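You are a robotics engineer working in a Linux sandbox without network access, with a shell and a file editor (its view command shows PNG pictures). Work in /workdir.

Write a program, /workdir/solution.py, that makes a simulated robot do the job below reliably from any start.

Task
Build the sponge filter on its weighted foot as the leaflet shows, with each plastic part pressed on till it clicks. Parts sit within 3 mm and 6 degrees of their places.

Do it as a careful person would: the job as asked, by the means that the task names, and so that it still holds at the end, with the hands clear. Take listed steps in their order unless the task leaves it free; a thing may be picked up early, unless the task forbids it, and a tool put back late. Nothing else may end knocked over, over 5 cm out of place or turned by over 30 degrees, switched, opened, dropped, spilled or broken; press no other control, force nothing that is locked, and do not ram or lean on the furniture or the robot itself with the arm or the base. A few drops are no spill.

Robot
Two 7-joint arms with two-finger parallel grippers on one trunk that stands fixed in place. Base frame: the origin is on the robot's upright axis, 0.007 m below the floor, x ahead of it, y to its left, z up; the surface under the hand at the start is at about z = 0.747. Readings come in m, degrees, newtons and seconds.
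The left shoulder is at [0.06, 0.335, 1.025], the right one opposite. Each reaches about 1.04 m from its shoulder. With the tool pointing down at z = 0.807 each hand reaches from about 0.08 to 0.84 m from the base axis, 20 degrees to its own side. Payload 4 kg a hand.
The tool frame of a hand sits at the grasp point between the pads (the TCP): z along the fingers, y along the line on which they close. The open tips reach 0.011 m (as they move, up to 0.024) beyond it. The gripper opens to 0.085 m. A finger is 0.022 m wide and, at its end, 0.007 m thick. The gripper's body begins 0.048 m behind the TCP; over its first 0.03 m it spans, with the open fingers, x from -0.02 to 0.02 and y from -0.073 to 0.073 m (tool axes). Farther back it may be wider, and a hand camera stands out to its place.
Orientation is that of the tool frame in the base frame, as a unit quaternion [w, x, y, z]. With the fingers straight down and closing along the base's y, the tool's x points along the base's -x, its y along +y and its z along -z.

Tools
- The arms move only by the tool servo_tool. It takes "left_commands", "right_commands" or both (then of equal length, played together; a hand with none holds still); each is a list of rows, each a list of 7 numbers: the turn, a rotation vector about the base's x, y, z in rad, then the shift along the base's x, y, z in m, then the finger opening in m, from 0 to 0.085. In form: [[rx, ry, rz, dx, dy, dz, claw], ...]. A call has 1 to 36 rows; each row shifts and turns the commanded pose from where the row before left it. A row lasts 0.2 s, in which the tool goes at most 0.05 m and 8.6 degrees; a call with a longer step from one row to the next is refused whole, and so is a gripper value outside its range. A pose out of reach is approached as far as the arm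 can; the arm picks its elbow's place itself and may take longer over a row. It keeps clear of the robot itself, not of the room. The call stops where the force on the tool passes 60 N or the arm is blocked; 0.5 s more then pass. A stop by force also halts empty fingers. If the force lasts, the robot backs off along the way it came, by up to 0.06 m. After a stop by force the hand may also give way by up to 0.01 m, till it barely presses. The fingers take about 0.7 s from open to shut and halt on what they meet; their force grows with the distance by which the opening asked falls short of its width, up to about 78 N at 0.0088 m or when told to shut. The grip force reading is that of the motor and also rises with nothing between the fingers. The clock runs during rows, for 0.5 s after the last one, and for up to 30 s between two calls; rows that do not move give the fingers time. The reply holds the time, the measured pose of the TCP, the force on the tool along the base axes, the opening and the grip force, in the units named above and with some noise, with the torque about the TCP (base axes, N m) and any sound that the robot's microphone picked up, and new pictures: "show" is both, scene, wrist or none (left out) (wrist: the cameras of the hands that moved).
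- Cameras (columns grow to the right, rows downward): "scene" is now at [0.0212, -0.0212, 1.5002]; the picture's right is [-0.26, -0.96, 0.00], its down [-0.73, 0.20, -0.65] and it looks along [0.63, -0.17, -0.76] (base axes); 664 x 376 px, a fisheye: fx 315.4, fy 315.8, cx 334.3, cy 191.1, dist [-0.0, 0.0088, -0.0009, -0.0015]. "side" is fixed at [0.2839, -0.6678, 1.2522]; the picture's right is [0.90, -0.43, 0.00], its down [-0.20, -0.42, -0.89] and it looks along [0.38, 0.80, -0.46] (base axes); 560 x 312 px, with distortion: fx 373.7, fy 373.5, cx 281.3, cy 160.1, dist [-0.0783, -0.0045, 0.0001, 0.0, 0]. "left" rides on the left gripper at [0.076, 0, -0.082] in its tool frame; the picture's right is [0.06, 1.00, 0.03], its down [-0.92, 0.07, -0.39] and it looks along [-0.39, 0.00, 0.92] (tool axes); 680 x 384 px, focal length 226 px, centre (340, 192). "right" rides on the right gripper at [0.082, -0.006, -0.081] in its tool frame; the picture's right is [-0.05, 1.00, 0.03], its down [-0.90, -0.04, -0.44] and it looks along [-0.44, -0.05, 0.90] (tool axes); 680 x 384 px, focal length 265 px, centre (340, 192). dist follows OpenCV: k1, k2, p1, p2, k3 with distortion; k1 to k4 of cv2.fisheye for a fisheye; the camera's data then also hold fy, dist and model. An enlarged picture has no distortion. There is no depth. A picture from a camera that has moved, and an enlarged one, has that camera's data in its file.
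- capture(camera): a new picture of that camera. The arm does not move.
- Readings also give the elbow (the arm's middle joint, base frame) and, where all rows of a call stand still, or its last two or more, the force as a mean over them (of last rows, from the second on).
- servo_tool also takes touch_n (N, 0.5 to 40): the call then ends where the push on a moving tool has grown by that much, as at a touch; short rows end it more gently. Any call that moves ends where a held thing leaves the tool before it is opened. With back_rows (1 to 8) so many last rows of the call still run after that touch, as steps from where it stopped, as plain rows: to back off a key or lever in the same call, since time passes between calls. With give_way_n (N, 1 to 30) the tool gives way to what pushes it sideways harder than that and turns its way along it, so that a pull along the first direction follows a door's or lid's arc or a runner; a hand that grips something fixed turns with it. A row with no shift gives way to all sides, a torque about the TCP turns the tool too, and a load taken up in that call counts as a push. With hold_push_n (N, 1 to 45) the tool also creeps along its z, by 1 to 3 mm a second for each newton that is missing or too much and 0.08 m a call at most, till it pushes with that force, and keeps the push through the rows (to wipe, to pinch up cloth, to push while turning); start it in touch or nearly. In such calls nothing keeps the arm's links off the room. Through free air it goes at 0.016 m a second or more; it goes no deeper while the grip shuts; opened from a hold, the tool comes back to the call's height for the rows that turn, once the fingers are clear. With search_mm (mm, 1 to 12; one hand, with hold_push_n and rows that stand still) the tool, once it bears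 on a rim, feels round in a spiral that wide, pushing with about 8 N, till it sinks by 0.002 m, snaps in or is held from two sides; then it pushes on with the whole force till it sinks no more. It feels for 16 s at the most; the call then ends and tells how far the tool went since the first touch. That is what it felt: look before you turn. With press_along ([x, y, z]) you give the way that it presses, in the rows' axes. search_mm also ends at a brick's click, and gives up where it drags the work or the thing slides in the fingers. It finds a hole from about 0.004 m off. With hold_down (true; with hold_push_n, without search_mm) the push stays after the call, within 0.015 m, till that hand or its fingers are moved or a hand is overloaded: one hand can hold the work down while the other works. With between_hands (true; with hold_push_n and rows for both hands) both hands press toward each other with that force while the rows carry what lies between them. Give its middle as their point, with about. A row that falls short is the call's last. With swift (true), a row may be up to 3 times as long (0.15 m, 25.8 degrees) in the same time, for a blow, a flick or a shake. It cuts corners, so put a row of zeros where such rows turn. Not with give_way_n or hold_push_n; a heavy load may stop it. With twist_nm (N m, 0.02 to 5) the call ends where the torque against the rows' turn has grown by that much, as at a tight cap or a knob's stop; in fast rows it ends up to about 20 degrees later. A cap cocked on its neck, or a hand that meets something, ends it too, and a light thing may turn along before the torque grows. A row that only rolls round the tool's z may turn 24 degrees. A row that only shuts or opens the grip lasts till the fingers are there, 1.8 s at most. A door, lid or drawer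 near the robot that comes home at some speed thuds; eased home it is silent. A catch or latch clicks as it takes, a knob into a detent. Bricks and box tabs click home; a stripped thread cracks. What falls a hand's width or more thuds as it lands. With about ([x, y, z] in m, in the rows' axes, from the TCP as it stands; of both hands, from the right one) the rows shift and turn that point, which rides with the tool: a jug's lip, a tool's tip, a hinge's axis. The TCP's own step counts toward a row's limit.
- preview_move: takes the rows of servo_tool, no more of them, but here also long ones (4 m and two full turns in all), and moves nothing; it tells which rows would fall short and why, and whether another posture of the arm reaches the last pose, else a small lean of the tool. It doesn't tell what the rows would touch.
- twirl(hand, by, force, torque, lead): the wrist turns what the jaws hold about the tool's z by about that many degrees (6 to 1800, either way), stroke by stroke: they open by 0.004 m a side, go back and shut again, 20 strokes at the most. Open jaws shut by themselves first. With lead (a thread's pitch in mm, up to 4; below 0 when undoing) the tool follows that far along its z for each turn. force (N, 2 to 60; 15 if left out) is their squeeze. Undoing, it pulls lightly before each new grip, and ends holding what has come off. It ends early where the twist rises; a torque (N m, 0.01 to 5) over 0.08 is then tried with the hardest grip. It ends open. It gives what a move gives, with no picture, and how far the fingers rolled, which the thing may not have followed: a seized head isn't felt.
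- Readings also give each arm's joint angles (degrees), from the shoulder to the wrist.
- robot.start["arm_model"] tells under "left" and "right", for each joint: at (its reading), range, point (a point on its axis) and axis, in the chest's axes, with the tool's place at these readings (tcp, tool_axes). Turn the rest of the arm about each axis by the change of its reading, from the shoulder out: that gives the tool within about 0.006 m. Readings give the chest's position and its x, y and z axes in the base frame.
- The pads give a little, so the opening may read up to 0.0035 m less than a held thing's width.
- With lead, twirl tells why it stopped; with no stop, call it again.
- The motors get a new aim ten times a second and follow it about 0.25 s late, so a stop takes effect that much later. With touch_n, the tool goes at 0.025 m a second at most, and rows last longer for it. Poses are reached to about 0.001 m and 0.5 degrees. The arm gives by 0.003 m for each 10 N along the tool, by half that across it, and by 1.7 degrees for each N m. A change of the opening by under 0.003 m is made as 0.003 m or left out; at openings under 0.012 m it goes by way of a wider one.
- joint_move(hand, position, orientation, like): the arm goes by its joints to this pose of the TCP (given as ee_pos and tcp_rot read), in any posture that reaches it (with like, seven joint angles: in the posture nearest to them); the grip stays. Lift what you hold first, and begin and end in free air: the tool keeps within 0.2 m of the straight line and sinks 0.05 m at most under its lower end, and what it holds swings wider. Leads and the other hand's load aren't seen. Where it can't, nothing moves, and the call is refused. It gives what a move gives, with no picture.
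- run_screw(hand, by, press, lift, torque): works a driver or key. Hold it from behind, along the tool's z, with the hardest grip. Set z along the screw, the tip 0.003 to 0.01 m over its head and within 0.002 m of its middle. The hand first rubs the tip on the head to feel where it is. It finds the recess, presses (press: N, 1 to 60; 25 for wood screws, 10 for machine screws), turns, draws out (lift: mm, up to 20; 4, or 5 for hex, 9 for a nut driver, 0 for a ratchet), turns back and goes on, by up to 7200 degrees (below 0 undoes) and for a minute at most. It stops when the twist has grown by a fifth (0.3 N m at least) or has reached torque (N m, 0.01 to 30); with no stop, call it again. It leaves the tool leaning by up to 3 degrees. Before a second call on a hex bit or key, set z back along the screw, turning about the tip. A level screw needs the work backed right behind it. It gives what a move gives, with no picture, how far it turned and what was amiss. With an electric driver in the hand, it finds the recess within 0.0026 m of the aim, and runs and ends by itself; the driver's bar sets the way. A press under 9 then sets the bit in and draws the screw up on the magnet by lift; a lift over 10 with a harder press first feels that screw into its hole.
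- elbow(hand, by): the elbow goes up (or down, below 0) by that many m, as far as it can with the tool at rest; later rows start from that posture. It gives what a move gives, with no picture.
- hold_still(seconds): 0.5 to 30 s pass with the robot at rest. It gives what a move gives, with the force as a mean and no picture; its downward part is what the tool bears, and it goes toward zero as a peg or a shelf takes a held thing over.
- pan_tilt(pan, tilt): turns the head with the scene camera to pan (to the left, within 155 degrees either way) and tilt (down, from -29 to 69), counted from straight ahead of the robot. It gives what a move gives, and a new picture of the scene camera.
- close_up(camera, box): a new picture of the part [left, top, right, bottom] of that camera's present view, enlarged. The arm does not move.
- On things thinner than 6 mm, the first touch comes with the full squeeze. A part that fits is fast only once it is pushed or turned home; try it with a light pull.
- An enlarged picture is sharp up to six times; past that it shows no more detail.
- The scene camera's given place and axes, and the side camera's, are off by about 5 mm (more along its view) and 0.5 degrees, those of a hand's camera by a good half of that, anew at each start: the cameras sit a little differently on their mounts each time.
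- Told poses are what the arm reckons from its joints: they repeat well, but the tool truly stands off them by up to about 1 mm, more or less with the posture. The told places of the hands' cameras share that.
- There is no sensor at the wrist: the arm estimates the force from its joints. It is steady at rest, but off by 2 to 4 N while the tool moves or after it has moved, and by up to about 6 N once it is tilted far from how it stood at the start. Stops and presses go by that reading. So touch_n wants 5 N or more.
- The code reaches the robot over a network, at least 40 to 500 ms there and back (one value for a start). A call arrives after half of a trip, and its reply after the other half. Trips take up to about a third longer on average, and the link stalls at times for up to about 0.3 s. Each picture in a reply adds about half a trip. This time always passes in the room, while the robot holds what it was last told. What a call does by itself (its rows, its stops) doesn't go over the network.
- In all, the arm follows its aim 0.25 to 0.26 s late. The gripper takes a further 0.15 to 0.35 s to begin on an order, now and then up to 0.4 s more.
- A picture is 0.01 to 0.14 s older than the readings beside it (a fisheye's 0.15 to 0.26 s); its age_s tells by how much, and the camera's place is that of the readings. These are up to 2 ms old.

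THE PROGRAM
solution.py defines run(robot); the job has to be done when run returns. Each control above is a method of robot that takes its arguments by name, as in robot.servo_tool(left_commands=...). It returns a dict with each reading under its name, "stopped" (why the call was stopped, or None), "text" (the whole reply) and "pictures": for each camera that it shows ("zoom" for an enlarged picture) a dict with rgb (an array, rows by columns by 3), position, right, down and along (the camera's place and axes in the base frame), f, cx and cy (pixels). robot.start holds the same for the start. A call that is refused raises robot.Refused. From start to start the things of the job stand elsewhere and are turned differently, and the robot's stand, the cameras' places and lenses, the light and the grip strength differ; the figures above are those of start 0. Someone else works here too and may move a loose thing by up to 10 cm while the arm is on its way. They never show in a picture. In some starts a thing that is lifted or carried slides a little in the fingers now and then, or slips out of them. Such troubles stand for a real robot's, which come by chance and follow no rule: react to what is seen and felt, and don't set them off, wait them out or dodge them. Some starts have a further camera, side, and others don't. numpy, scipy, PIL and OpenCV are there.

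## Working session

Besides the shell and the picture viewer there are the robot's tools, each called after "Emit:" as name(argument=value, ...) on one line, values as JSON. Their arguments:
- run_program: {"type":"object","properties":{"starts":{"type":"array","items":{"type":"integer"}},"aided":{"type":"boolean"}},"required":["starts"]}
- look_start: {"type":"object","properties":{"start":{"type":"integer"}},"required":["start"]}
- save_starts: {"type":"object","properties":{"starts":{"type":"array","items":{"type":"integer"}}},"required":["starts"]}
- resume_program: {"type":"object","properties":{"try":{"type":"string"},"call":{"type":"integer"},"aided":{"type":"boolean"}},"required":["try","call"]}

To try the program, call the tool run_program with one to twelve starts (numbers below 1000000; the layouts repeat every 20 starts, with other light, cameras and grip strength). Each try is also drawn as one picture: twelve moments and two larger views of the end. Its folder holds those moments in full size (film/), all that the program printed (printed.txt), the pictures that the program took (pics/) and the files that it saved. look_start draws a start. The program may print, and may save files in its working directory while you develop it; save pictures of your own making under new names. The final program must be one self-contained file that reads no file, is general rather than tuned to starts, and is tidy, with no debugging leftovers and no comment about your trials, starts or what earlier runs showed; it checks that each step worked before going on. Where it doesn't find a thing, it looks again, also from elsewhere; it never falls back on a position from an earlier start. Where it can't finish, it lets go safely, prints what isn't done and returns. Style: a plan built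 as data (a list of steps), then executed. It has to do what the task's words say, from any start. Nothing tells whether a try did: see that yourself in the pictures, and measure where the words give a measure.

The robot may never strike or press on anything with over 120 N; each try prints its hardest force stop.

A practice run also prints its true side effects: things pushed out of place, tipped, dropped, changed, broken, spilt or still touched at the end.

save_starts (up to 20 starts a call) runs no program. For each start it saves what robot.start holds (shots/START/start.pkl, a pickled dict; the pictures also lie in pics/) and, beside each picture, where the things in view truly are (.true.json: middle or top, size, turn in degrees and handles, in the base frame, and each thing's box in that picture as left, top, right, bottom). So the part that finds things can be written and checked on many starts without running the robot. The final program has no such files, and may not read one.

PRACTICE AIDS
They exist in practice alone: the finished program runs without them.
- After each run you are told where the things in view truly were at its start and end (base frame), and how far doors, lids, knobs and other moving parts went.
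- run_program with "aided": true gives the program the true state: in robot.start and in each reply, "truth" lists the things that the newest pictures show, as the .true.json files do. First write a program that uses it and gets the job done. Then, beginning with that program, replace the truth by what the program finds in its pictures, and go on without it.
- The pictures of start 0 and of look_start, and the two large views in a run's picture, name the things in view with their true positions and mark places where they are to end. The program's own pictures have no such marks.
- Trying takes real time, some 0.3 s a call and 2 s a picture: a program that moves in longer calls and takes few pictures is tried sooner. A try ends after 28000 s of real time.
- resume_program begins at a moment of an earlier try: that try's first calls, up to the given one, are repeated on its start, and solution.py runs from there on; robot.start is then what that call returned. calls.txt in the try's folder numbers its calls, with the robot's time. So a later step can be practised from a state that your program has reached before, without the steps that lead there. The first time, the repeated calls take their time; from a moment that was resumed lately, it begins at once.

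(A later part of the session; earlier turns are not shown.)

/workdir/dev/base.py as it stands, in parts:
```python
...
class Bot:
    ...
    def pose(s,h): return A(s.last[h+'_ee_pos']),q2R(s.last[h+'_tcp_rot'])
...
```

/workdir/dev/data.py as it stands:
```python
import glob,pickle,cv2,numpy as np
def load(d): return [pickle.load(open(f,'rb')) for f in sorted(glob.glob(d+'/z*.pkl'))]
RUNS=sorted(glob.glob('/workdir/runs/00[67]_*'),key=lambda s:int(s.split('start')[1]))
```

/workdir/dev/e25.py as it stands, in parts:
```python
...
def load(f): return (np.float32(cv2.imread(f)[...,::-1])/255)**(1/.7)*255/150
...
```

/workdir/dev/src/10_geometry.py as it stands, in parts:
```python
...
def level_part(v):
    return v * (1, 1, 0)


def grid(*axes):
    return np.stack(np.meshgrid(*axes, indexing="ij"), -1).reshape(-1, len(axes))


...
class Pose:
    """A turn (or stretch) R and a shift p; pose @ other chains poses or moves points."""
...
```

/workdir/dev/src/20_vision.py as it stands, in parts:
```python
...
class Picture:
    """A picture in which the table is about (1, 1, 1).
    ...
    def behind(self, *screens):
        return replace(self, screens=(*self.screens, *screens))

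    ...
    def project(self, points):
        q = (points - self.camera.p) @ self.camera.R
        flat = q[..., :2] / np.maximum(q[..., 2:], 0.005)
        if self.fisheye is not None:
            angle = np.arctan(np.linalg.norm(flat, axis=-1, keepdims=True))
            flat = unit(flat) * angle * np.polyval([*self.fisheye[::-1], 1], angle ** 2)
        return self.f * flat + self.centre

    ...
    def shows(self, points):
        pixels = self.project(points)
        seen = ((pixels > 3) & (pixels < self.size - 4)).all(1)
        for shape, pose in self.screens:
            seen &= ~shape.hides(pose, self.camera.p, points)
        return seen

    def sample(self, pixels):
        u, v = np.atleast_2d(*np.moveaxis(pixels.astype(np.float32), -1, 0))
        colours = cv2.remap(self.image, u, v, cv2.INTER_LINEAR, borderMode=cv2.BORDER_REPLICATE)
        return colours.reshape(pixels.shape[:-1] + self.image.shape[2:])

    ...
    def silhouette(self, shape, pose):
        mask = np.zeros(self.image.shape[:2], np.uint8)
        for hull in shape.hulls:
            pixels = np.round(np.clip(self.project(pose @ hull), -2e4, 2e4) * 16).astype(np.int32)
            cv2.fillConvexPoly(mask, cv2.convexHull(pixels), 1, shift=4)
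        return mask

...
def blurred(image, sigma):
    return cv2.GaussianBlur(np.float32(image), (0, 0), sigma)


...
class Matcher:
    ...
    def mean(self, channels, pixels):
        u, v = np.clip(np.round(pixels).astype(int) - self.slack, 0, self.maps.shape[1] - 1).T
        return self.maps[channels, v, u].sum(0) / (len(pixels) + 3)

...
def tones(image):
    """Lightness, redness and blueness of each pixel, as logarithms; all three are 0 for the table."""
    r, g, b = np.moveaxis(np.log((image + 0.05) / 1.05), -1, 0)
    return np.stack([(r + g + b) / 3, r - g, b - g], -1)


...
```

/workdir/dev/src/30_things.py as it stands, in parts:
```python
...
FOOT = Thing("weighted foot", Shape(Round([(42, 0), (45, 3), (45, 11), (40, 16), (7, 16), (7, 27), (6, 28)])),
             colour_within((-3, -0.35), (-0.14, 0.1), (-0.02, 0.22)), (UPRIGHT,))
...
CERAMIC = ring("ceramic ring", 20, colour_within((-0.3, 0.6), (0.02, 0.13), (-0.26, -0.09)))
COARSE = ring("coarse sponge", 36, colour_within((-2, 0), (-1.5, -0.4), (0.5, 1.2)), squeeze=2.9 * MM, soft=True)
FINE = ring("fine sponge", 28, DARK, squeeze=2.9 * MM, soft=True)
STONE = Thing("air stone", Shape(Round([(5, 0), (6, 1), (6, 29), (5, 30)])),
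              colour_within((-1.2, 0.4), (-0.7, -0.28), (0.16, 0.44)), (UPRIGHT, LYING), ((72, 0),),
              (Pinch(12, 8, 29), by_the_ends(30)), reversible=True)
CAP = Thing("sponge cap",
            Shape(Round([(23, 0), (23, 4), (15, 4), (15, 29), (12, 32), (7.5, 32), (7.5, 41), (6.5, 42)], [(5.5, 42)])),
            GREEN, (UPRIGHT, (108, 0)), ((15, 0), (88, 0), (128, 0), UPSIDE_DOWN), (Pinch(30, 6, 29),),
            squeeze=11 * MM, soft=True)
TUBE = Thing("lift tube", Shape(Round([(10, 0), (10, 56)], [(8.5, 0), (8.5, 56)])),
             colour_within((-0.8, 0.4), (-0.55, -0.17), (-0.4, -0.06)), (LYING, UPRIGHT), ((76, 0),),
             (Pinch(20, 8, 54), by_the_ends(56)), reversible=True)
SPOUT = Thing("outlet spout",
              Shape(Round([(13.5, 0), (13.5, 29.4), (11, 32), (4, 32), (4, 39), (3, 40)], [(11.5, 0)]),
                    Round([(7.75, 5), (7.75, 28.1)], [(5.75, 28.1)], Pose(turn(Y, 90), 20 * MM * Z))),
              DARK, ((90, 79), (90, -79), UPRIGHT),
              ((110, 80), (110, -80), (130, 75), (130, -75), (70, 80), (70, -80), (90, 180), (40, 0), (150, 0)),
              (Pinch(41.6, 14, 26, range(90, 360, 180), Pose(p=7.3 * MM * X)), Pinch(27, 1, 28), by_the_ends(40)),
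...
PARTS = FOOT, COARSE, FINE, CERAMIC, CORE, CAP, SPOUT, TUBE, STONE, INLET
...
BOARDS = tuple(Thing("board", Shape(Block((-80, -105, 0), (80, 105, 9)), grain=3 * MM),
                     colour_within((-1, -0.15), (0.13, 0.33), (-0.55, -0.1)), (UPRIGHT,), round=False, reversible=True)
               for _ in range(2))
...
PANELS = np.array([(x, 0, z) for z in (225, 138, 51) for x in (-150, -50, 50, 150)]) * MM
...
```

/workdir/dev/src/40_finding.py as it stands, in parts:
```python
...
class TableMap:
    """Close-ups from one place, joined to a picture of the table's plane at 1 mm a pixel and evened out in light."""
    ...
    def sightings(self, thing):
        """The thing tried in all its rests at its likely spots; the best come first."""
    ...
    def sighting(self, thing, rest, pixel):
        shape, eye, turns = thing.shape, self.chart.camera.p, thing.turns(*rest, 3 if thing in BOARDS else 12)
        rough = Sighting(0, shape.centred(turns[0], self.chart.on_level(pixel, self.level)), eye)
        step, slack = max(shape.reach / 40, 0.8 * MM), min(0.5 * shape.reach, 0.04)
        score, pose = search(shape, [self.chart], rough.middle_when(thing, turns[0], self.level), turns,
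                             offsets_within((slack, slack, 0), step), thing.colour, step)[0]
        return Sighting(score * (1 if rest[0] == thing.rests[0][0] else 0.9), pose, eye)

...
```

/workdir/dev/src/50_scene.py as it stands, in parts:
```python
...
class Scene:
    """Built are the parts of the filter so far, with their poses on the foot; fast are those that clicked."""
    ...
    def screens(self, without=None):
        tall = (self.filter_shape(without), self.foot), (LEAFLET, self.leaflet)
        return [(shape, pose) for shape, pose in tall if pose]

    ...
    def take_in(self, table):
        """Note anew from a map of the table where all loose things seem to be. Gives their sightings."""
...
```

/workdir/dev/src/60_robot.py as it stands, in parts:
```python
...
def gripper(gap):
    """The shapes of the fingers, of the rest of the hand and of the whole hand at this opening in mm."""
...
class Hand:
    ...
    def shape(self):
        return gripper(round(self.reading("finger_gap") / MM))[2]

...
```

Emit:
run_program(starts=[404,401,368,29,41,58,206,24,239,207], aided=true)

```text
start 404: the program ran to its end; ended at 37 s after 19 calls; force stops 0; side effects: none; picture: runs/064_start404/film.png
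truly, at the start (base frame, m): weighted filter foot middle [0.735, -0.23, 0.756], turned -132.0 degrees; ceramic ring middle [0.725, -0.108, 0.757], turned -152.0 degrees; coarse sponge middle [0.878, 0.041, 0.769], turned 111.0 degrees; fine sponge middle [0.679, 0.05, 0.763], turned -145.0 degrees; air stone middle [0.557, -0.513, 0.766], turned 72.0 degrees; slotted core middle [0.71, -0.509, 0.801], turned 107.0 degrees; sponge cap middle [0.709, -0.422, 0.772], turned 98.0 degrees; lift tube middle [0.611, -0.416, 0.761], turned -41.0 degrees; outlet spout middle [0.668, -0.538, 0.763], turned -176.0 degrees; air inlet middle [0.636, -0.348, 0.75], turned -11.0 degrees; tube board middle [0.672, -0.466, 0.75], turned -103.0 degrees; teal t-shirt middle [0.673, -0.742, 0.777], its own corners (two of the hem, then the upper outer ends) [[0.682, -0.806, 0.743], [0.649, -0.745, 0.743], [0.711, -0.642, 0.743], [0.717, -0.728, 0.743]], the middle of its top edge [0.698, -0.732, 0.818], 17% lying open
truly, at the end (base frame, m): weighted filter foot middle [0.735, -0.23, 0.756], turned -132.0 degrees; ceramic ring middle [0.725, -0.108, 0.757], turned -152.0 degrees; coarse sponge middle [0.878, 0.041, 0.769], turned 111.0 degrees; fine sponge middle [0.679, 0.05, 0.763], turned -145.0 degrees; air stone middle [0.557, -0.513, 0.766], turned 72.0 degrees; slotted core middle [0.71, -0.509, 0.801], turned 107.0 degrees; sponge cap middle [0.709, -0.422, 0.772], turned 98.0 degrees; lift tube middle [0.611, -0.416, 0.761], turned -41.0 degrees; outlet spout middle [0.668, -0.538, 0.763], turned -176.0 degrees; air inlet middle [0.636, -0.348, 0.75], turned -11.0 degrees; sponge board middle [0.788, -0.014, 0.746], turned -93.0 degrees

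start 401: the program ran to its end; ended at 34 s after 19 calls; force stops 0; side effects: none; picture: runs/064_start401/film.png
truly, at the start (base frame, m): weighted filter foot middle [0.638, 0.108, 0.746], turned 178.0 degrees; ceramic ring middle [0.517, 0.356, 0.751], turned -98.0 degrees; coarse sponge middle [0.648, 0.21, 0.756], turned 79.0 degrees; fine sponge middle [0.693, 0.372, 0.755], turned 58.0 degrees; air stone middle [0.603, -0.132, 0.756], turned -100.0 degrees; slotted core middle [0.682, -0.173, 0.791], turned -91.0 degrees; sponge cap middle [0.526, -0.071, 0.762], turned 108.0 degrees; lift tube middle [0.591, -0.204, 0.75], turned 22.0 degrees; outlet spout middle [0.641, -0.199, 0.753], turned -15.0 degrees; air inlet middle [0.72, -0.051, 0.749], turned 46.0 degrees; tube board middle [0.629, -0.126, 0.74], turned -88.0 degrees; sponge board middle [0.592, 0.314, 0.736], turned -99.0 degrees; teal t-shirt middle [0.709, -0.414, 0.767], its own corners (two of the hem, then the upper outer ends) [[0.734, -0.474, 0.733], [0.686, -0.423, 0.733], [0.719, -0.308, 0.733], [0.748, -0.389, 0.733]], the middle of its top edge [0.73, -0.398, 0.808], 17% lying open
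truly, at the end (base frame, m): weighted filter foot middle [0.638, 0.108, 0.746], turned 178.0 degrees; ceramic ring middle [0.517, 0.356, 0.751], turned -98.0 degrees; coarse sponge middle [0.648, 0.21, 0.756], turned 79.0 degrees; fine sponge middle [0.693, 0.372, 0.755], turned 58.0 degrees; air stone middle [0.603, -0.132, 0.756], turned -100.0 degrees; slotted core middle [0.682, -0.173, 0.791], turned -91.0 degrees; sponge cap middle [0.526, -0.071, 0.762], turned 108.0 degrees; lift tube middle [0.591, -0.204, 0.75], turned 22.0 degrees; outlet spout middle [0.641, -0.199, 0.753], turned -15.0 degrees; air inlet middle [0.72, -0.051, 0.749], turned 46.0 degrees; sponge board middle [0.592, 0.314, 0.736], turned -99.0 degrees; tube board middle [0.629, -0.126, 0.74], turned -88.0 degrees; teal t-shirt middle [0.709, -0.414, 0.767], its own corners (two of the hem, then the upper outer ends) [[0.734, -0.474, 0.733], [0.686, -0.423, 0.733], [0.719, -0.308, 0.733], [0.748, -0.389, 0.733]], the middle of its top edge [0.73, -0.398, 0.808], 17% lying open

start 368: the program ran to its end; ended at 38 s after 19 calls; force stops 0; side effects: none; picture: runs/064_start368/film.png
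truly, at the start (base frame, m): weighted filter foot middle [0.67, 0.053, 0.753], turned -139.0 degrees; ceramic ring middle [0.716, 0.225, 0.755], turned 56.0 degrees; coarse sponge middle [0.771, 0.339, 0.766], turned 177.0 degrees; fine sponge middle [0.607, 0.361, 0.762], turned 67.0 degrees; air stone middle [0.71, -0.198, 0.763], turned -108.0 degrees; slotted core middle [0.824, -0.151, 0.798], turned -42.0 degrees; sponge cap middle [0.633, -0.053, 0.76], turned 87.0 degrees; lift tube middle [0.741, -0.079, 0.758], turned -54.0 degrees; outlet spout middle [0.791, -0.213, 0.757], turned -34.0 degrees; air inlet middle [0.69, -0.168, 0.756], turned -45.0 degrees; sponge board middle [0.68, 0.32, 0.744], turned -91.0 degrees; tube board middle [0.743, -0.145, 0.748], turned -64.0 degrees
truly, at the end (base frame, m): weighted filter foot middle [0.67, 0.053, 0.753], turned -139.0 degrees; ceramic ring middle [0.716, 0.225, 0.755], turned 56.0 degrees; coarse sponge middle [0.771, 0.339, 0.766], turned 177.0 degrees; fine sponge middle [0.607, 0.361, 0.762], turned 67.0 degrees; air stone middle [0.71, -0.198, 0.763], turned -108.0 degrees; slotted core middle [0.824, -0.151, 0.798], turned -42.0 degrees; sponge cap middle [0.633, -0.053, 0.76], turned 87.0 degrees; lift tube middle [0.741, -0.079, 0.758], turned -54.0 degrees; outlet spout middle [0.791, -0.213, 0.757], turned -34.0 degrees; air inlet middle [0.69, -0.168, 0.756], turned -45.0 degrees; tube board middle [0.743, -0.145, 0.748], turned -64.0 degrees; sponge board middle [0.68, 0.32, 0.744], turned -91.0 degrees; orange towel middle [0.71, 0.579, 0.76], its own corners [[0.617, 0.574, 0.74], [0.672, 0.491, 0.74], [0.744, 0.463, 0.742], [0.79, 0.666, 0.74]], 23% lying open; sponge filter leaflet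 middle [0.942, 0.159, 0.872], turned -83.0 degrees; teal t-shirt middle [0.851, -0.392, 0.774], its own corners (two of the hem, then the upper outer ends) [[0.884, -0.447, 0.741], [0.83, -0.404, 0.74], [0.846, -0.286, 0.741], [0.886, -0.362, 0.74]], the middle of its top edge [0.87, -0.373, 0.816], 17% lying open

start 29: the program ran to its end; ended at 29 s after 19 calls; force stops 0; side effects: none; picture: runs/064_start29/film.png
truly, at the start (base frame, m): weighted filter foot middle [0.612, 0.08, 0.756], turned 140.0 degrees; ceramic ring middle [0.759, 0.331, 0.761], turned 63.0 degrees; coarse sponge middle [0.724, 0.252, 0.769], turned 119.0 degrees; fine sponge middle [0.64, 0.359, 0.765], turned 30.0 degrees; air stone middle [0.715, -0.141, 0.766], turned 26.0 degrees; slotted core middle [0.684, -0.185, 0.801], turned 162.0 degrees; sponge cap middle [0.677, -0.056, 0.772], turned 115.0 degrees; lift tube middle [0.756, -0.115, 0.752], turned 39.0 degrees; outlet spout middle [0.541, -0.138, 0.763], turned -11.0 degrees; air inlet middle [0.538, -0.23, 0.759], turned -78.0 degrees; sponge board middle [0.652, 0.305, 0.746], turned -121.0 degrees; tube board middle [0.624, -0.144, 0.75], turned -78.0 degrees
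truly, at the end (base frame, m): weighted filter foot middle [0.612, 0.08, 0.756], turned 140.0 degrees; ceramic ring middle [0.759, 0.331, 0.761], turned 63.0 degrees; coarse sponge middle [0.724, 0.252, 0.769], turned 119.0 degrees; fine sponge middle [0.64, 0.359, 0.765], turned 30.0 degrees; air stone middle [0.715, -0.141, 0.766], turned 26.0 degrees; slotted core middle [0.684, -0.185, 0.801], turned 162.0 degrees; sponge cap middle [0.677, -0.056, 0.772], turned 115.0 degrees; lift tube middle [0.756, -0.115, 0.752], turned 39.0 degrees; outlet spout middle [0.541, -0.138, 0.763], turned -11.0 degrees; air inlet middle [0.538, -0.23, 0.759], turned -78.0 degrees; sponge board middle [0.652, 0.305, 0.746], turned -121.0 degrees; orange towel middle [0.722, 0.563, 0.763], its own corners [[0.629, 0.57, 0.743], [0.672, 0.481, 0.743], [0.739, 0.443, 0.745], [0.813, 0.638, 0.743]], 23% lying open; tube board middle [0.624, -0.144, 0.75], turned -78.0 degrees; sponge filter leaflet middle [0.919, 0.093, 0.875], turned -89.0 degrees

start 41: the program ran to its end; ended at 43 s after 19 calls; force stops 0; side effects: none; picture: runs/064_start41/film.png
truly, at the start (base frame, m): weighted filter foot middle [0.638, 0.108, 0.746], turned 178.0 degrees; ceramic ring middle [0.517, 0.356, 0.751], turned -98.0 degrees; coarse sponge middle [0.648, 0.21, 0.756], turned 79.0 degrees; fine sponge middle [0.693, 0.372, 0.755], turned 58.0 degrees; air stone middle [0.603, -0.132, 0.756], turned -100.0 degrees; slotted core middle [0.682, -0.173, 0.791], turned -91.0 degrees; sponge cap middle [0.526, -0.071, 0.762], turned 108.0 degrees; lift tube middle [0.591, -0.204, 0.75], turned 22.0 degrees; outlet spout middle [0.64, -0.2, 0.753], turned -15.0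 degrees; air inlet middle [0.72, -0.051, 0.749], turned 46.0 degrees; sponge board middle [0.592, 0.314, 0.736], turned -99.0 degrees; tube board middle [0.629, -0.126, 0.74], turned -88.0 degrees
truly, at the end (base frame, m): weighted filter foot middle [0.638, 0.108, 0.746], turned 178.0 degrees; ceramic ring middle [0.517, 0.356, 0.751], turned -98.0 degrees; coarse sponge middle [0.648, 0.21, 0.756], turned 79.0 degrees; fine sponge middle [0.693, 0.372, 0.755], turned 58.0 degrees; air stone middle [0.603, -0.132, 0.756], turned -100.0 degrees; slotted core middle [0.682, -0.173, 0.791], turned -91.0 degrees; sponge cap middle [0.526, -0.071, 0.762], turned 108.0 degrees; lift tube middle [0.591, -0.204, 0.75], turned 22.0 degrees; outlet spout middle [0.64, -0.2, 0.753], turned -15.0 degrees; air inlet middle [0.72, -0.051, 0.749], turned 46.0 degrees; sponge board middle [0.592, 0.314, 0.736], turned -99.0 degrees; tube board middle [0.629, -0.126, 0.74], turned -88.0 degrees; teal t-shirt middle [0.709, -0.414, 0.767], its own corners (two of the hem, then the upper outer ends) [[0.734, -0.474, 0.733], [0.686, -0.423, 0.733], [0.719, -0.308, 0.733], [0.748, -0.389, 0.733]], the middle of its top edge [0.73, -0.398, 0.808], 17% lying open

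start 58: the program ran to its end; ended at 32 s after 19 calls; force stops 0; side effects: none; picture: runs/064_start58/film.png
truly, at the start (base frame, m): weighted filter foot middle [0.741, -0.113, 0.759], turned -100.0 degrees; ceramic ring middle [0.688, 0.025, 0.764], turned 6.0 degrees; coarse sponge middle [0.712, 0.134, 0.772], turned 104.0 degrees; fine sponge middle [0.82, 0.146, 0.768], turned -148.0 degrees; air stone middle [0.724, -0.259, 0.769], turned 28.0 degrees; slotted core middle [0.765, -0.402, 0.804], turned -3.0 degrees; sponge cap middle [0.7, -0.365, 0.775], turned -179.0 degrees; lift tube middle [0.758, -0.282, 0.764], turned -88.0 degrees; outlet spout middle [0.687, -0.429, 0.759], turned -24.0 degrees; air inlet middle [0.63, -0.354, 0.762], turned 57.0 degrees; tube board middle [0.718, -0.333, 0.754], turned -100.0 degrees; sponge board middle [0.751, 0.105, 0.75], turned -81.0 degrees; teal t-shirt middle [0.775, -0.624, 0.78], its own corners (two of the hem, then the upper outer ends) [[0.792, -0.687, 0.747], [0.751, -0.631, 0.747], [0.798, -0.52, 0.747], [0.816, -0.604, 0.746]], the middle of its top edge [0.798, -0.611, 0.822], 17% lying open
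truly, at the end (base frame, m): weighted filter foot middle [0.741, -0.113, 0.759], turned -100.0 degrees; ceramic ring middle [0.688, 0.025, 0.764], turned 6.0 degrees; coarse sponge middle [0.712, 0.134, 0.772], turned 104.0 degrees; fine sponge middle [0.82, 0.146, 0.768], turned -148.0 degrees; air stone middle [0.724, -0.259, 0.769], turned 28.0 degrees; slotted core middle [0.765, -0.402, 0.804], turned -3.0 degrees; sponge cap middle [0.7, -0.365, 0.775], turned -179.0 degrees; lift tube middle [0.758, -0.282, 0.764], turned -88.0 degrees; outlet spout middle [0.687, -0.429, 0.759], turned -24.0 degrees; air inlet middle [0.63, -0.354, 0.762], turned 57.0 degrees; sponge board middle [0.751, 0.105, 0.75], turned -81.0 degrees; orange towel middle [0.895, 0.349, 0.766], its own corners [[0.804, 0.369, 0.746], [0.835, 0.275, 0.746], [0.897, 0.228, 0.748], [0.995, 0.412, 0.746]], 23% lying open

start 206: the program ran to its end; ended at 34 s after 19 calls; force stops 0; side effects: none; picture: runs/064_start206/film.png
truly, at the start (base frame, m): weighted filter foot middle [0.724, -0.208, 0.758], turned -114.0 degrees; ceramic ring middle [0.748, 0.049, 0.763], turned 49.0 degrees; coarse sponge middle [0.818, -0.08, 0.771], turned -135.0 degrees; fine sponge middle [0.661, -0.044, 0.767], turned 58.0 degrees; air stone middle [0.556, -0.462, 0.768], turned 84.0 degrees; slotted core middle [0.672, -0.489, 0.803], turned -78.0 degrees; sponge cap middle [0.588, -0.385, 0.774], turned 100.0 degrees; lift tube middle [0.736, -0.339, 0.755], turned -143.0 degrees; outlet spout middle [0.704, -0.555, 0.756], turned -138.0 degrees; air inlet middle [0.615, -0.469, 0.761], turned -154.0 degrees; tube board middle [0.604, -0.429, 0.753], turned -117.0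 degrees; teal t-shirt middle [0.668, -0.729, 0.779], its own corners (two of the hem, then the upper outer ends) [[0.68, -0.793, 0.746], [0.644, -0.733, 0.746], [0.7, -0.628, 0.746], [0.711, -0.713, 0.745]], the middle of its top edge [0.692, -0.718, 0.821], 17% lying open; sponge board middle [0.725, -0.016, 0.749], turned -97.0 degrees
truly, at the end (base frame, m): weighted filter foot middle [0.724, -0.208, 0.758], turned -114.0 degrees; ceramic ring middle [0.748, 0.049, 0.763], turned 49.0 degrees; coarse sponge middle [0.818, -0.08, 0.771], turned -135.0 degrees; fine sponge middle [0.661, -0.044, 0.767], turned 58.0 degrees; air stone middle [0.556, -0.462, 0.768], turned 84.0 degrees; slotted core middle [0.672, -0.489, 0.803], turned -78.0 degrees; sponge cap middle [0.588, -0.385, 0.774], turned 100.0 degrees; lift tube middle [0.736, -0.339, 0.755], turned -143.0 degrees; outlet spout middle [0.704, -0.555, 0.756], turned -138.0 degrees; air inlet middle [0.615, -0.469, 0.761], turned -154.0 degrees; sponge board middle [0.725, -0.016, 0.749], turned -97.0 degrees; orange towel middle [0.878, 0.229, 0.765], its own corners [[0.789, 0.257, 0.745], [0.811, 0.161, 0.745], [0.869, 0.109, 0.747], [0.984, 0.283, 0.745]], 23% lying open; tube board middle [0.604, -0.429, 0.753], turned -117.0 degrees

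start 24: the program ran to its end; ended at 36 s after 19 calls; force stops 0; side effects: none; picture: runs/064_start24/film.png
truly, at the start (base frame, m): weighted filter foot middle [0.735, -0.23, 0.756], turned -132.0 degrees; ceramic ring middle [0.725, -0.108, 0.757], turned -152.0 degrees; coarse sponge middle [0.878, 0.041, 0.769], turned 111.0 degrees; fine sponge middle [0.679, 0.05, 0.763], turned -145.0 degrees; air stone middle [0.557, -0.513, 0.766], turned 72.0 degrees; slotted core middle [0.71, -0.509, 0.801], turned 107.0 degrees; sponge cap middle [0.709, -0.422, 0.772], turned 98.0 degrees; lift tube middle [0.611, -0.416, 0.761], turned -67.0 degrees; outlet spout middle [0.666, -0.536, 0.763], turned -176.0 degrees; air inlet middle [0.636, -0.348, 0.75], turned -11.0 degrees; tube board middle [0.672, -0.466, 0.75], turned -103.0 degrees; sponge board middle [0.788, -0.014, 0.746], turned -93.0 degrees
truly, at the end (base frame, m): weighted filter foot middle [0.735, -0.23, 0.756], turned -132.0 degrees; ceramic ring middle [0.725, -0.108, 0.757], turned -152.0 degrees; coarse sponge middle [0.878, 0.041, 0.769], turned 111.0 degrees; fine sponge middle [0.679, 0.05, 0.763], turned -145.0 degrees; air stone middle [0.557, -0.513, 0.766], turned 72.0 degrees; slotted core middle [0.71, -0.509, 0.801], turned 107.0 degrees; sponge cap middle [0.709, -0.422, 0.772], turned 98.0 degrees; lift tube middle [0.611, -0.416, 0.761], turned -67.0 degrees; outlet spout middle [0.666, -0.536, 0.763], turned -176.0 degrees; air inlet middle [0.636, -0.348, 0.75], turned -11.0 degrees; sponge board middle [0.788, -0.014, 0.746], turned -93.0 degrees; tube board middle [0.672, -0.466, 0.75], turned -103.0 degrees

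start 239: the program ran to its end; ended at 35 s after 19 calls; force stops 0; side effects: none; picture: runs/064_start239/film.png
truly, at the start (base frame, m): weighted filter foot middle [0.65, 0.032, 0.756], turned -156.0 degrees; ceramic ring middle [0.561, 0.336, 0.761], turned -13.0 degrees; coarse sponge middle [0.643, 0.213, 0.769], turned 17.0 degrees; fine sponge middle [0.547, 0.236, 0.765], turned -115.0 degrees; air stone middle [0.535, -0.193, 0.757], turned -69.0 degrees; slotted core middle [0.718, -0.141, 0.801], turned 116.0 degrees; sponge cap middle [0.597, -0.062, 0.772], turned 165.0 degrees; lift tube middle [0.722, -0.104, 0.762], turned 96.0 degrees; outlet spout middle [0.617, -0.236, 0.754], turned -177.0 degrees; air inlet middle [0.658, -0.174, 0.759], turned -26.0 degrees; tube board middle [0.639, -0.125, 0.751], turned -71.0 degrees; sponge board middle [0.649, 0.265, 0.747], turned -101.0 degrees; teal t-shirt middle [0.713, -0.423, 0.777], its own corners (two of the hem, then the upper outer ends) [[0.736, -0.484, 0.744], [0.691, -0.432, 0.744], [0.729, -0.318, 0.744], [0.754, -0.4, 0.743]], the middle of its top edge [0.736, -0.408, 0.819], 17% lying open
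truly, at the end (base frame, m): weighted filter foot middle [0.65, 0.032, 0.756], turned -156.0 degrees; ceramic ring middle [0.561, 0.336, 0.761], turned -13.0 degrees; coarse sponge middle [0.643, 0.213, 0.769], turned 17.0 degrees; fine sponge middle [0.547, 0.236, 0.765], turned -115.0 degrees; air stone middle [0.535, -0.193, 0.757], turned -69.0 degrees; slotted core middle [0.718, -0.141, 0.801], turned 116.0 degrees; sponge cap middle [0.597, -0.062, 0.772], turned 165.0 degrees; lift tube middle [0.722, -0.104, 0.762], turned 96.0 degrees; outlet spout middle [0.617, -0.236, 0.754], turned -177.0 degrees; air inlet middle [0.658, -0.174, 0.759], turned -26.0 degrees; sponge board middle [0.649, 0.265, 0.747], turned -101.0 degrees; teal t-shirt middle [0.713, -0.423, 0.777], its own corners (two of the hem, then the upper outer ends) [[0.736, -0.484, 0.744], [0.691, -0.432, 0.744], [0.729, -0.318, 0.744], [0.754, -0.4, 0.743]], the middle of its top edge [0.736, -0.408, 0.819], 17% lying open

start 207: the program ran to its end; ended at 33 s after 19 calls; force stops 0; side effects: none; picture: runs/064_start207/film.png
truly, at the start (base frame, m): weighted filter foot middle [0.701, 0.167, 0.757], turned -73.0 degrees; ceramic ring middle [0.533, 0.342, 0.762], turned -147.0 degrees; coarse sponge middle [0.642, 0.369, 0.77], turned 116.0 degrees; fine sponge middle [0.709, 0.424, 0.766], turned 85.0 degrees; air stone middle [0.663, 0.043, 0.758], turned 51.0 degrees; slotted core middle [0.754, -0.102, 0.802], turned 97.0 degrees; sponge cap middle [0.587, -0.002, 0.773], turned -98.0 degrees; lift tube middle [0.862, -0.053, 0.753], turned -39.0 degrees; outlet spout middle [0.692, -0.154, 0.761], turned -129.0 degrees; air inlet middle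 [0.673, -0.095, 0.76], turned -158.0 degrees; sponge board middle [0.623, 0.388, 0.748], turned -94.0 degrees; tube board middle [0.674, -0.07, 0.752], turned -95.0 degrees
truly, at the end (base frame, m): weighted filter foot middle [0.701, 0.167, 0.757], turned -73.0 degrees; ceramic ring middle [0.533, 0.342, 0.762], turned -147.0 degrees; coarse sponge middle [0.642, 0.369, 0.77], turned 116.0 degrees; fine sponge middle [0.709, 0.424, 0.766], turned 85.0 degrees; air stone middle [0.663, 0.043, 0.758], turned 51.0 degrees; slotted core middle [0.754, -0.102, 0.802], turned 97.0 degrees; sponge cap middle [0.587, -0.002, 0.773], turned -98.0 degrees; lift tube middle [0.862, -0.053, 0.753], turned -39.0 degrees; outlet spout middle [0.692, -0.154, 0.761], turned -129.0 degrees; air inlet middle [0.673, -0.095, 0.76], turned -158.0 degrees; sponge board middle [0.623, 0.388, 0.748], turned -94.0 degrees
```

```bash
cd /workdir && cp dev/final_059.py solution.py; ls -la runs/*/tiles.pkl
```

```text
-rw-r--r-- 1 agent agent 14208723 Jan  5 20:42 runs/064_start206/tiles.pkl
-rw-r--r-- 1 agent agent 14208725 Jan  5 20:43 runs/064_start207/tiles.pkl
-rw-r--r-- 1 agent agent 14208997 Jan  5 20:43 runs/064_start239/tiles.pkl
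-rw-r--r-- 1 agent agent 14208723 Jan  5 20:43 runs/064_start24/tiles.pkl
-rw-r--r-- 1 agent agent 14208725 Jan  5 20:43 runs/064_start29/tiles.pkl
-rw-r--r-- 1 agent agent 14208576 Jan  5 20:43 runs/064_start368/tiles.pkl
-rw-r--r-- 1 agent agent 14209146 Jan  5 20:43 runs/064_start401/tiles.pkl
-rw-r--r-- 1 agent agent 14208723 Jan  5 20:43 runs/064_start404/tiles.pkl
-rw-r--r-- 1 agent agent 14209146 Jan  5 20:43 runs/064_start41/tiles.pkl
-rw-r--r-- 1 agent agent 14208576 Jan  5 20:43 runs/064_start58/tiles.pkl
```

```bash
cd /workdir && cat > dev/e27.py <<'E'
"""head and hand sightings of all parts on probe tiles: score of the true one (rank) | best false"""
exec(open('/workdir/dev/dv.py').read())
def pic(d,n=2): return Picture(np.float32(d['image']),Pose(*d['camera']),d['f'],d['centre'],tuple((gripper(85)[2],Pose(*p)) for p in d['screens']),d['doubt'])
def show(thing,S,T):
    t=T.get({'weighted foot':'weighted filter foot'}.get(thing.name,thing.name))
    if not t: return '?'
    return '/'.join(('*' if np.linalg.norm(level_part(s.pose@thing.shape.middle-t['centre']))<.03 else '')+('%.2f'%s.score).lstrip('0') for s in S[:4]) or '-'
for f in sorted(glob.glob('runs/*/tiles.pkl'))[int(sys.argv[1])::2]:
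    D=pickle.load(open(f,'rb')); T=D['T']; sc=Scene(); sc.level=T['weighted filter foot']['centre'][2]-.0145; sc.leaflet=Pose(*D['leaflet'])
    t=time.time(); table=TableMap([pic(d) for d in D['tiles']],sc.level); S=sc.take_in(table); t=time.time()-t
    things=PARTS if len(sys.argv)>2 else [CERAMIC]
    print(f.split('/')[1][9:],*(p.name.split()[-1][:4]+':'+show(p,S[p],T) for p in things),'%.1fs'%t,end=' | hands ')
    print(*(show(CERAMIC,TableMap([pic(d).behind(*sc.screens())],sc.level).sightings(CERAMIC),T) for d in D['hands']))
E
cat > dev/both <<'E'
#!/bin/bash
s=$1; shift
OMP_NUM_THREADS=1 python3 $s 0 "$@" > /tmp/both0.txt 2>&1 &
OMP_NUM_THREADS=1 python3 $s 1 "$@" > /tmp/both1.txt 2>&1
wait; cat /tmp/both0.txt /tmp/both1.txt
E
chmod +x dev/both; dev/both dev/e27.py all
```

```text
206 foot:*.81/.40/*.37/.23 spon:*1.13/.60/*.58/.50 spon:*1.24/.67/.61/.50 ring:*.54/.34/.33/.30 core:*1.13/*.73/.52/.39 cap:*.84/.31/.31/.25 spou:*.96/.63/.44/.35 tube:*.79/.53/.40/.39 ston:*.98/.32/.28/.25 inle:*.78/.57/.47/.45 4.3s | hands - - - -
239 foot:*.93/.50/.23/.20 spon:*1.21/.61/*.53/*.52 spon:*1.08/*1.08/.49/.48 ring:*.92/*.91/.42/.28 core:*1.19/.64/.59/.51 cap:*1.00/.33/.27/.26 spou:*.78/.55/.42/.25 tube:*.90/.46/.41 ston:*1.11/.47/.41/.21 inle:*.98/.68/.50/.36 4.0s | hands - - - -
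29 foot:*.75/.58/.42/.34 spon:*1.18/*.60/.56/*.50 spon:*1.23/.46/.42/.42 ring:*.75/.22/.18/.15 core:*1.19/.51/.50/.43 cap:*.94/.34/.33/.21 spou:*.86/.54/.39/.31 tube:*.85/.35 ston:*1.09/.49/.42/.37 inle:*.97/.57/.52/.47 3.9s | hands - - - -
401 foot:*.79/.56/.39/.38 spon:*.90/.60/.58/*.48 spon:*1.08/.60/.45/.42 ring:*.90/.48/.29/.26 core:*1.16/.57/.41/.37 cap:*.84/.35/.30/.27 spou:*.91/.58/.45/.37 tube:*.79 ston:*1.01/.48/.42/.40 inle:*.94/.61/.54/.46 3.9s | hands - - - -
41 foot:*.77/.65/.39/.38 spon:*.92/.60/*.55/.54 spon:*1.12/.62/.45/.45 ring:*.84/.41/.27/.25 core:*1.20/.65/.48/.46 cap:*.97/.35/.32/.24 spou:*.90/.60/.53/.44 tube:*.90 ston:*1.10/.45/.43/.40 inle:*.95/.60/.49/.44 4.0s | hands - - - -
207 foot:*.85/.59/.59/.36 spon:*1.18/*.60/.59/.54 spon:*1.18/.57/.43/.36 ring:*1.10/*.39/.34/.10 core:*1.26/.71/.57/.46 cap:*.98/.39/.35/.31 spou:*.86/.60/.53/.49 tube:*.99/.32 ston:*1.14/.39/.36/.36 inle:*.96/.62/.53/.24 4.3s | hands - - - -
24 foot:*.95/.59/.45/.39 spon:*1.19/*1.00/*.84/.61 spon:*.91/.73/.43/.34 ring:*.39/.30/.26/.21 core:*1.21/.72/.63/.52 cap:*1.05/.35/.31/.28 spou:*.99/.62/.52/.49 tube:*1.03/.35/.29/.29 ston:*1.11/.44/.41/.35 inle:*1.01/.57/.48/.37 4.2s | hands - .16/.09 - -
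368 foot:*.88/.65/.39/.37 spon:*1.11/*.62/*.54/.53 spon:*1.10/.43/.35/.32 ring:.29/.27/.20/.17 core:*1.13/1.01/.70/.53 cap:*.85/.45/.33/.29 spou:*.66/.63/.50/.31 tube:*.72/.38 ston:*.95/.46/.44/.38 inle:*.94/.55/.50/.47 4.1s | hands - - - -
404 foot:*.83/*.82/.61/.33 spon:*1.13/*.88/.60/*.48 spon:*.88/.45/.37/.35 ring:*.53/.28/.24/.21 core:*1.18/.69/.51/.45 cap:*1.05/.37/.31/.24 spou:*.90/.56/.52/.49 tube:*.95 ston:.46/.44/.43/.41 inle:*1.04/.68/.52/.37 4.1s | hands - - - -
58 foot:*.93/.63/.38/.34 spon:*1.19/*1.18/*.61/.49 spon:*1.16/.61/.55/.52 ring:*.81/*.81/.27/.23 core:*1.22/.58/.55/.46 cap:*.97/.40/.38/.35 spou:*.65/.57/.45/.42 tube:*.95/.49/.44/.39 ston:*1.11/.52/.40/.38 inle:*.95/.53/.52/.45 4.1s | hands - - - -
```

```bash
cd /workdir && cat > /tmp/v.py <<'E'
exec(open('/workdir/dev/e27.py').read().split('for f in')[0])
def im(t): 
    a=(255*np.clip(t.chart.image*150/255,0,1)**.7).astype('uint8')[...,::-1].copy(); a[~t.open]=a[~t.open]//2+(0,0,60); return a
out=[]
for st in (404,368):
    D=pickle.load(open('runs/064_start%d/tiles.pkl'%st,'rb')); T=D['T']; level=T['weighted filter foot']['centre'][2]-.0145
    t=TableMap([pic(d) for d in D['tiles']],level); h=TableMap([pic(D['hands'][0])],level)
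    out.append(np.hstack([im(t),im(h)]))
cv2.imwrite('/tmp/m1.png',cv2.resize(np.vstack(out),None,fx=.55,fy=.55,interpolation=cv2.INTER_AREA))
E
python3 /tmp/v.py; sed -n 120,260p dev/src/10_geometry.py
```

```text
    def __init__(self, outline, marks=(), pose=Pose()):
        self.outline = np.array(outline) * MM
        self.circles = np.array([*outline, *marks]) * MM
        self.bands = [(a, b) for a, b in zip(self.outline, self.outline[1:]) if b[1] > a[1]]
        self.pose = pose
        self.hulls = [pose @ np.vstack([circle(*a, 24), circle(*b, 24)]) for a, b in self.bands]

    def skin(self, step):
        closed = [(0, self.outline[0, 1]), *self.outline, (0, self.outline[-1, 1])]
        rings = np.vstack([spaced(a, b, step)[1:] for a, b in zip(closed, closed[1:])])
        return self.pose @ np.vstack([circle(r, z, int(2 * np.pi * r / step) + 1) for r, z in rings])

    def edges(self, eye, step):
        """Points and tangents of its circles and of its contour as seen from the eye."""
        eye = self.pose.inverse @ eye
        points = [circle(r, z, int(2 * np.pi * r / step) + 3) for r, z in self.circles]
        tangents = [np.c_[-p[:, 1], p[:, 0], 0 * p[:, 2]] for p in points]
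        for (r0, z0), (r1, z1) in self.bands:
            cosine = (r0 + (eye[2] - z0) * (r1 - r0) / (z1 - z0)) / max(np.hypot(*eye[:2]), 1e-9)
            for side in (-1, 1) if abs(cosine) < 1 else ():
                a = np.arctan2(eye[1], eye[0]) + side * np.arccos(cosine)
                out = np.array([np.cos(a), np.sin(a), 0])
                line = spaced(out * r0 + Z * z0, out * r1 + Z * z1, step)
                points.append((line[1:] + line[:-1]) / 2)
                tangents.append(line[1:] - line[:-1])
        return self.pose @ np.vstack(points), unit(np.vstack(tangents)) @ self.pose.R.T

    def hides(self, eye, points):
        back = self.pose.inverse
        eye, points = back @ eye, back @ points
        (r0, z0), (r1, z1) = np.transpose(self.bands, (1, 2, 0))[..., None]
        (x, y, z), (dx, dy, dz) = points.T, unit(eye - points).T + 1e-9
        enter, leave = np.sort([(z0 - z) / dz, (z1 - z) / dz], 0).clip(0.4 * MM, np.linalg.norm(eye - points, axis=1))
        probes = np.array([enter, leave, np.clip(-(x * dx + y * dy) / (dx * dx + dy * dy), enter, leave)])
        radius = r0 + (r1 - r0) * (z + probes * dz - z0) / (z1 - z0)
        return ((np.hypot(x + probes * dx, y + probes * dy) < radius - 0.02 * MM) & (enter < leave)).any((0, 1))


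class Block:
    """A box between two corners in mm. Lines, if given, are the edges by which it is known in a picture."""

    def __init__(self, low, high, lines=None, pose=Pose()):
        self.low, self.high = np.minimum(low, high) * MM, np.maximum(low, high) * MM
        self.pose = pose
        corners = grid(*zip(self.low, self.high))
        self.hulls = [pose @ corners]
        self.lines = (np.array(lines) * MM if lines else
                      [(a, b) for a, b in itertools.combinations(corners, 2) if (a != b).sum() == 1])

    def skin(self, step):
        points = grid(*(spaced(a, b, step) for a, b in zip(self.low, self.high)))
        return self.pose @ points[(np.isclose(points, self.low) | np.isclose(points, self.high)).any(1)]

    def edges(self, eye, step):
        lines = [spaced(a, b, step) for a, b in self.lines]
        points = np.vstack([(line[1:] + line[:-1]) / 2 for line in lines])
        return self.pose @ points, unit(np.vstack([np.diff(line, axis=0) for line in lines])) @ self.pose.R.T

    def hides(self, eye, points):
        back = self.pose.inverse
        eye, points = back @ eye, back @ points
        way = eye - points + 1e-12
        a, b = (self.low + 0.02 * MM - points) / way, (self.high - 0.02 * MM - points) / way
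        enter, leave = np.minimum(a, b).max(1).clip(0), np.maximum(a, b).min(1)
        return (enter < leave) & (leave < 1)


class Shape:
    """A rigid thing made of rounds and blocks."""

    def __init__(self, *pieces, grain=2.5 * MM):
        self.pieces, self.grain = pieces, grain
        self.hulls = [hull for piece in pieces for hull in piece.hulls]
        self.corners = np.vstack(self.hulls)
        self.radius, self.height = self.corners[:, 1:].max(0)
        self.middle = Z * (self.height + self.corners[:, 2].min()) / 2
        self.reach = np.linalg.norm(self.corners - self.middle, axis=1).max()

    @cached_property
    def skin(self):
        return np.vstack([piece.skin(self.grain) for piece in self.pieces])

    def hides(self, pose, eye, points):
        back = pose.inverse
        return np.any([piece.hides(back @ eye, back @ points) for piece in self.pieces], 0)

    def edges(self, pose, eye, step):
        """Points and tangents of the edges that the eye can see."""
        found = [piece.edges(pose.inverse @ eye, step) for piece in self.pieces]
        points, tangents = pose @ np.vstack([f[0] for f in found]), np.vstack([f[1] for f in found]) @ pose.R.T
        seen = ~self.hides(pose, eye, points)
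        return points[seen], tangents[seen]

    def pieces_at(self, pose):
        pieces = [copy.copy(piece) for piece in self.pieces]
        for piece in pieces:
            piece.pose, piece.hulls = pose @ piece.pose, [pose @ hull for hull in piece.hulls]
        return pieces

    def centred(self, R, middle):
        return Pose(R, middle - R @ self.middle)

    def rest_height(self, R):
        """How high its middle is over a level surface on which it rests, turned by R."""
        return -((self.corners - self.middle) @ R[2]).min()
```

View /tmp/m1.png

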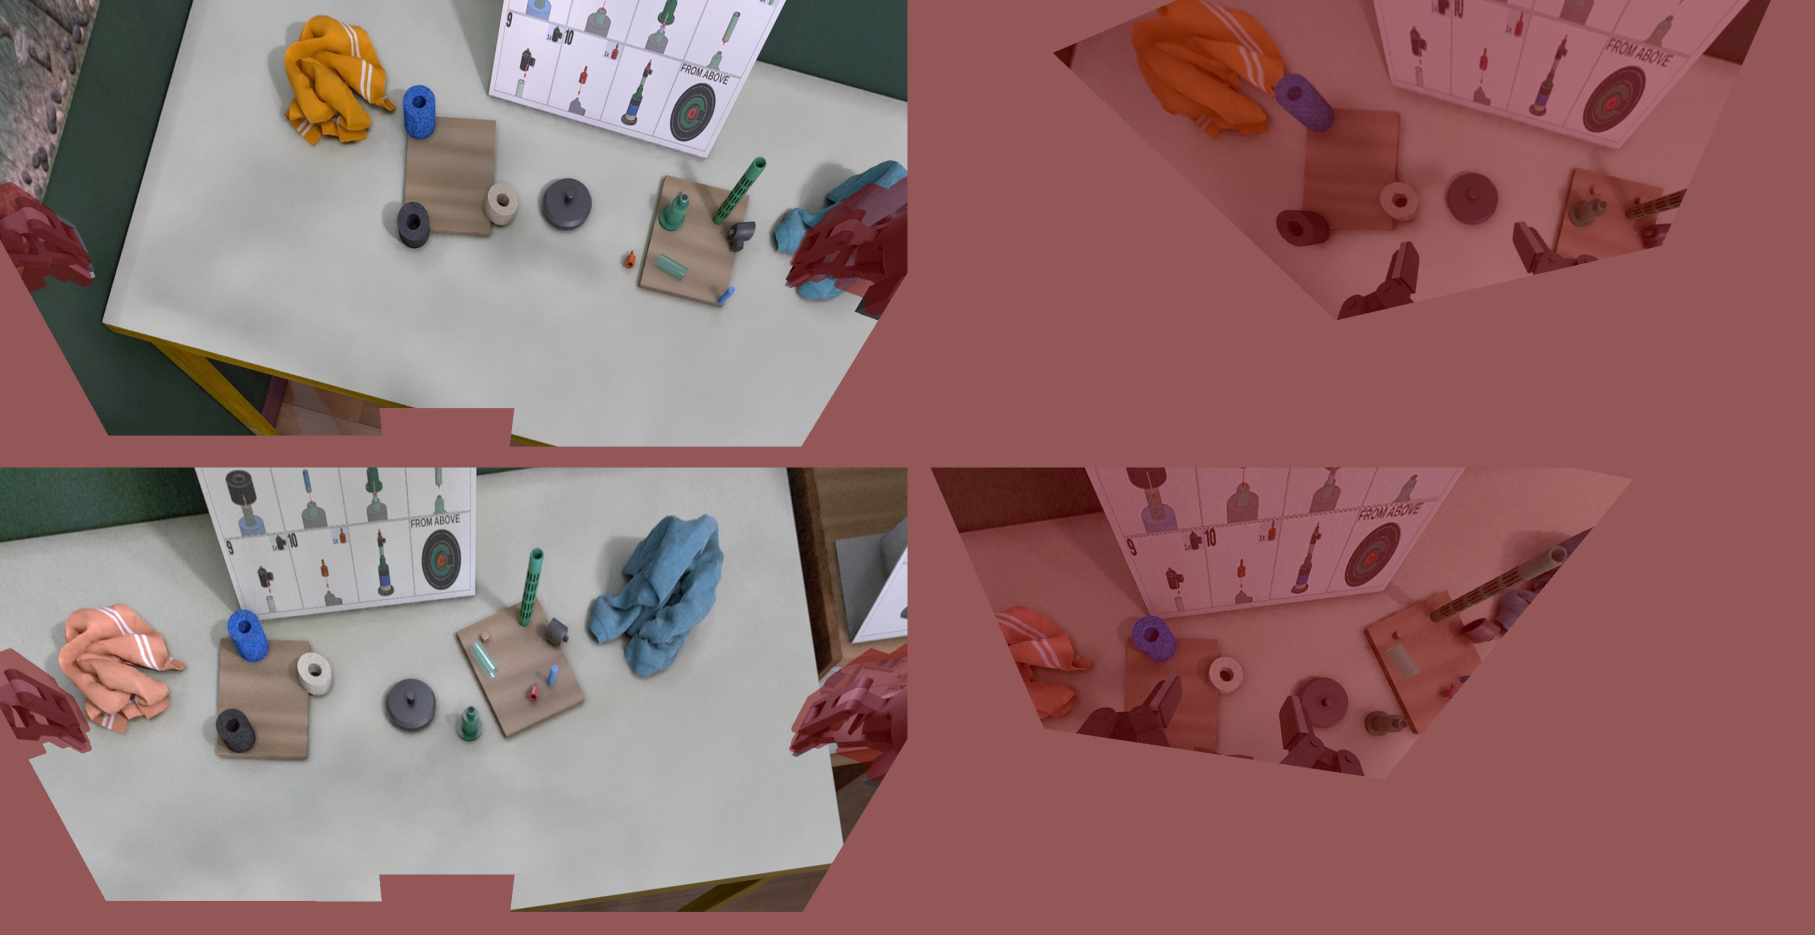

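```bash
cd /workdir && cat > dev/e28.py <<'E'
exec(open('/workdir/dev/e27.py').read().split('for f in')[0])
np.set_printoptions(precision=2,suppress=True,linewidth=220)
rows=[]
names=[FOOT,FINE,SPOUT,CERAMIC,STONE,TUBE,CAP,COARSE,BOARDS[0]]
for f in sorted(glob.glob('runs/*/tiles.pkl')):
    D=pickle.load(open(f,'rb')); T=D['T']; level=T['weighted filter foot']['centre'][2]-.0145; L=Pose(*D['leaflet']); P=[pic(d) for d in D['tiles']]
    pts=L@(PANELS[4:11,None]+grid((-.036,-.03,.03,.036),[0],(-.015,-.005,.008))).reshape(-1,3)
    paper=np.median(np.vstack([tones(p.sample(p.project(pts)))[p.shows(pts)] for p in P]),0)
    table=TableMap(P,level); C=table.chart; row=[paper]
    for th in names:
        t=T[{'weighted foot':'weighted filter foot','board':'sponge board'}.get(th.name,th.name)]
        s=max((table.sighting(th,r,C.project(np.array(t['centre']))) for r in th.rests[:1+(th is SPOUT)]),key=attrgetter('score'))
        m=cv2.erode(C.silhouette(th.shape,s.pose),np.ones((5,5),np.uint8))>0
        row.append(np.median(tones(blurred(C.image,1)[m]),0))
    rows.append(row); print('%4s'%f.split('/')[1][9:],*('%5.2f %5.2f |'%tuple(r[1:]) for r in row))
a=np.array(rows)
print('    ',*('%-13s'%n for n in ['paper']+[t.name[-12:] for t in names]))
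for k in (0,.5,.75,1): print('%4.2f'%k,*('%5.2f %5.2f |'%tuple(r[1:]) for r in (a-k*a[:,:1]).std(0)))
print('mean',*('%5.2f %5.2f |'%tuple(r[1:]) for r in (a-a[:,:1]).mean(0)))
E
OMP_NUM_THREADS=1 python3 dev/e28.py
```

```text
Traceback (most recent call last):
  File "/workdir/dev/e28.py", line 11, in <module>
    t=T[{'weighted foot':'weighted filter foot','board':'sponge board'}.get(th.name,th.name)]
      ~^^^^^^^^^^^^^^^^^^^^^^^^^^^^^^^^^^^^^^^^^^^^^^^^^^^^^^^^^^^^^^^^^^^^^^^^^^^^^^^^^^^^^^
KeyError: 'sponge board'
```

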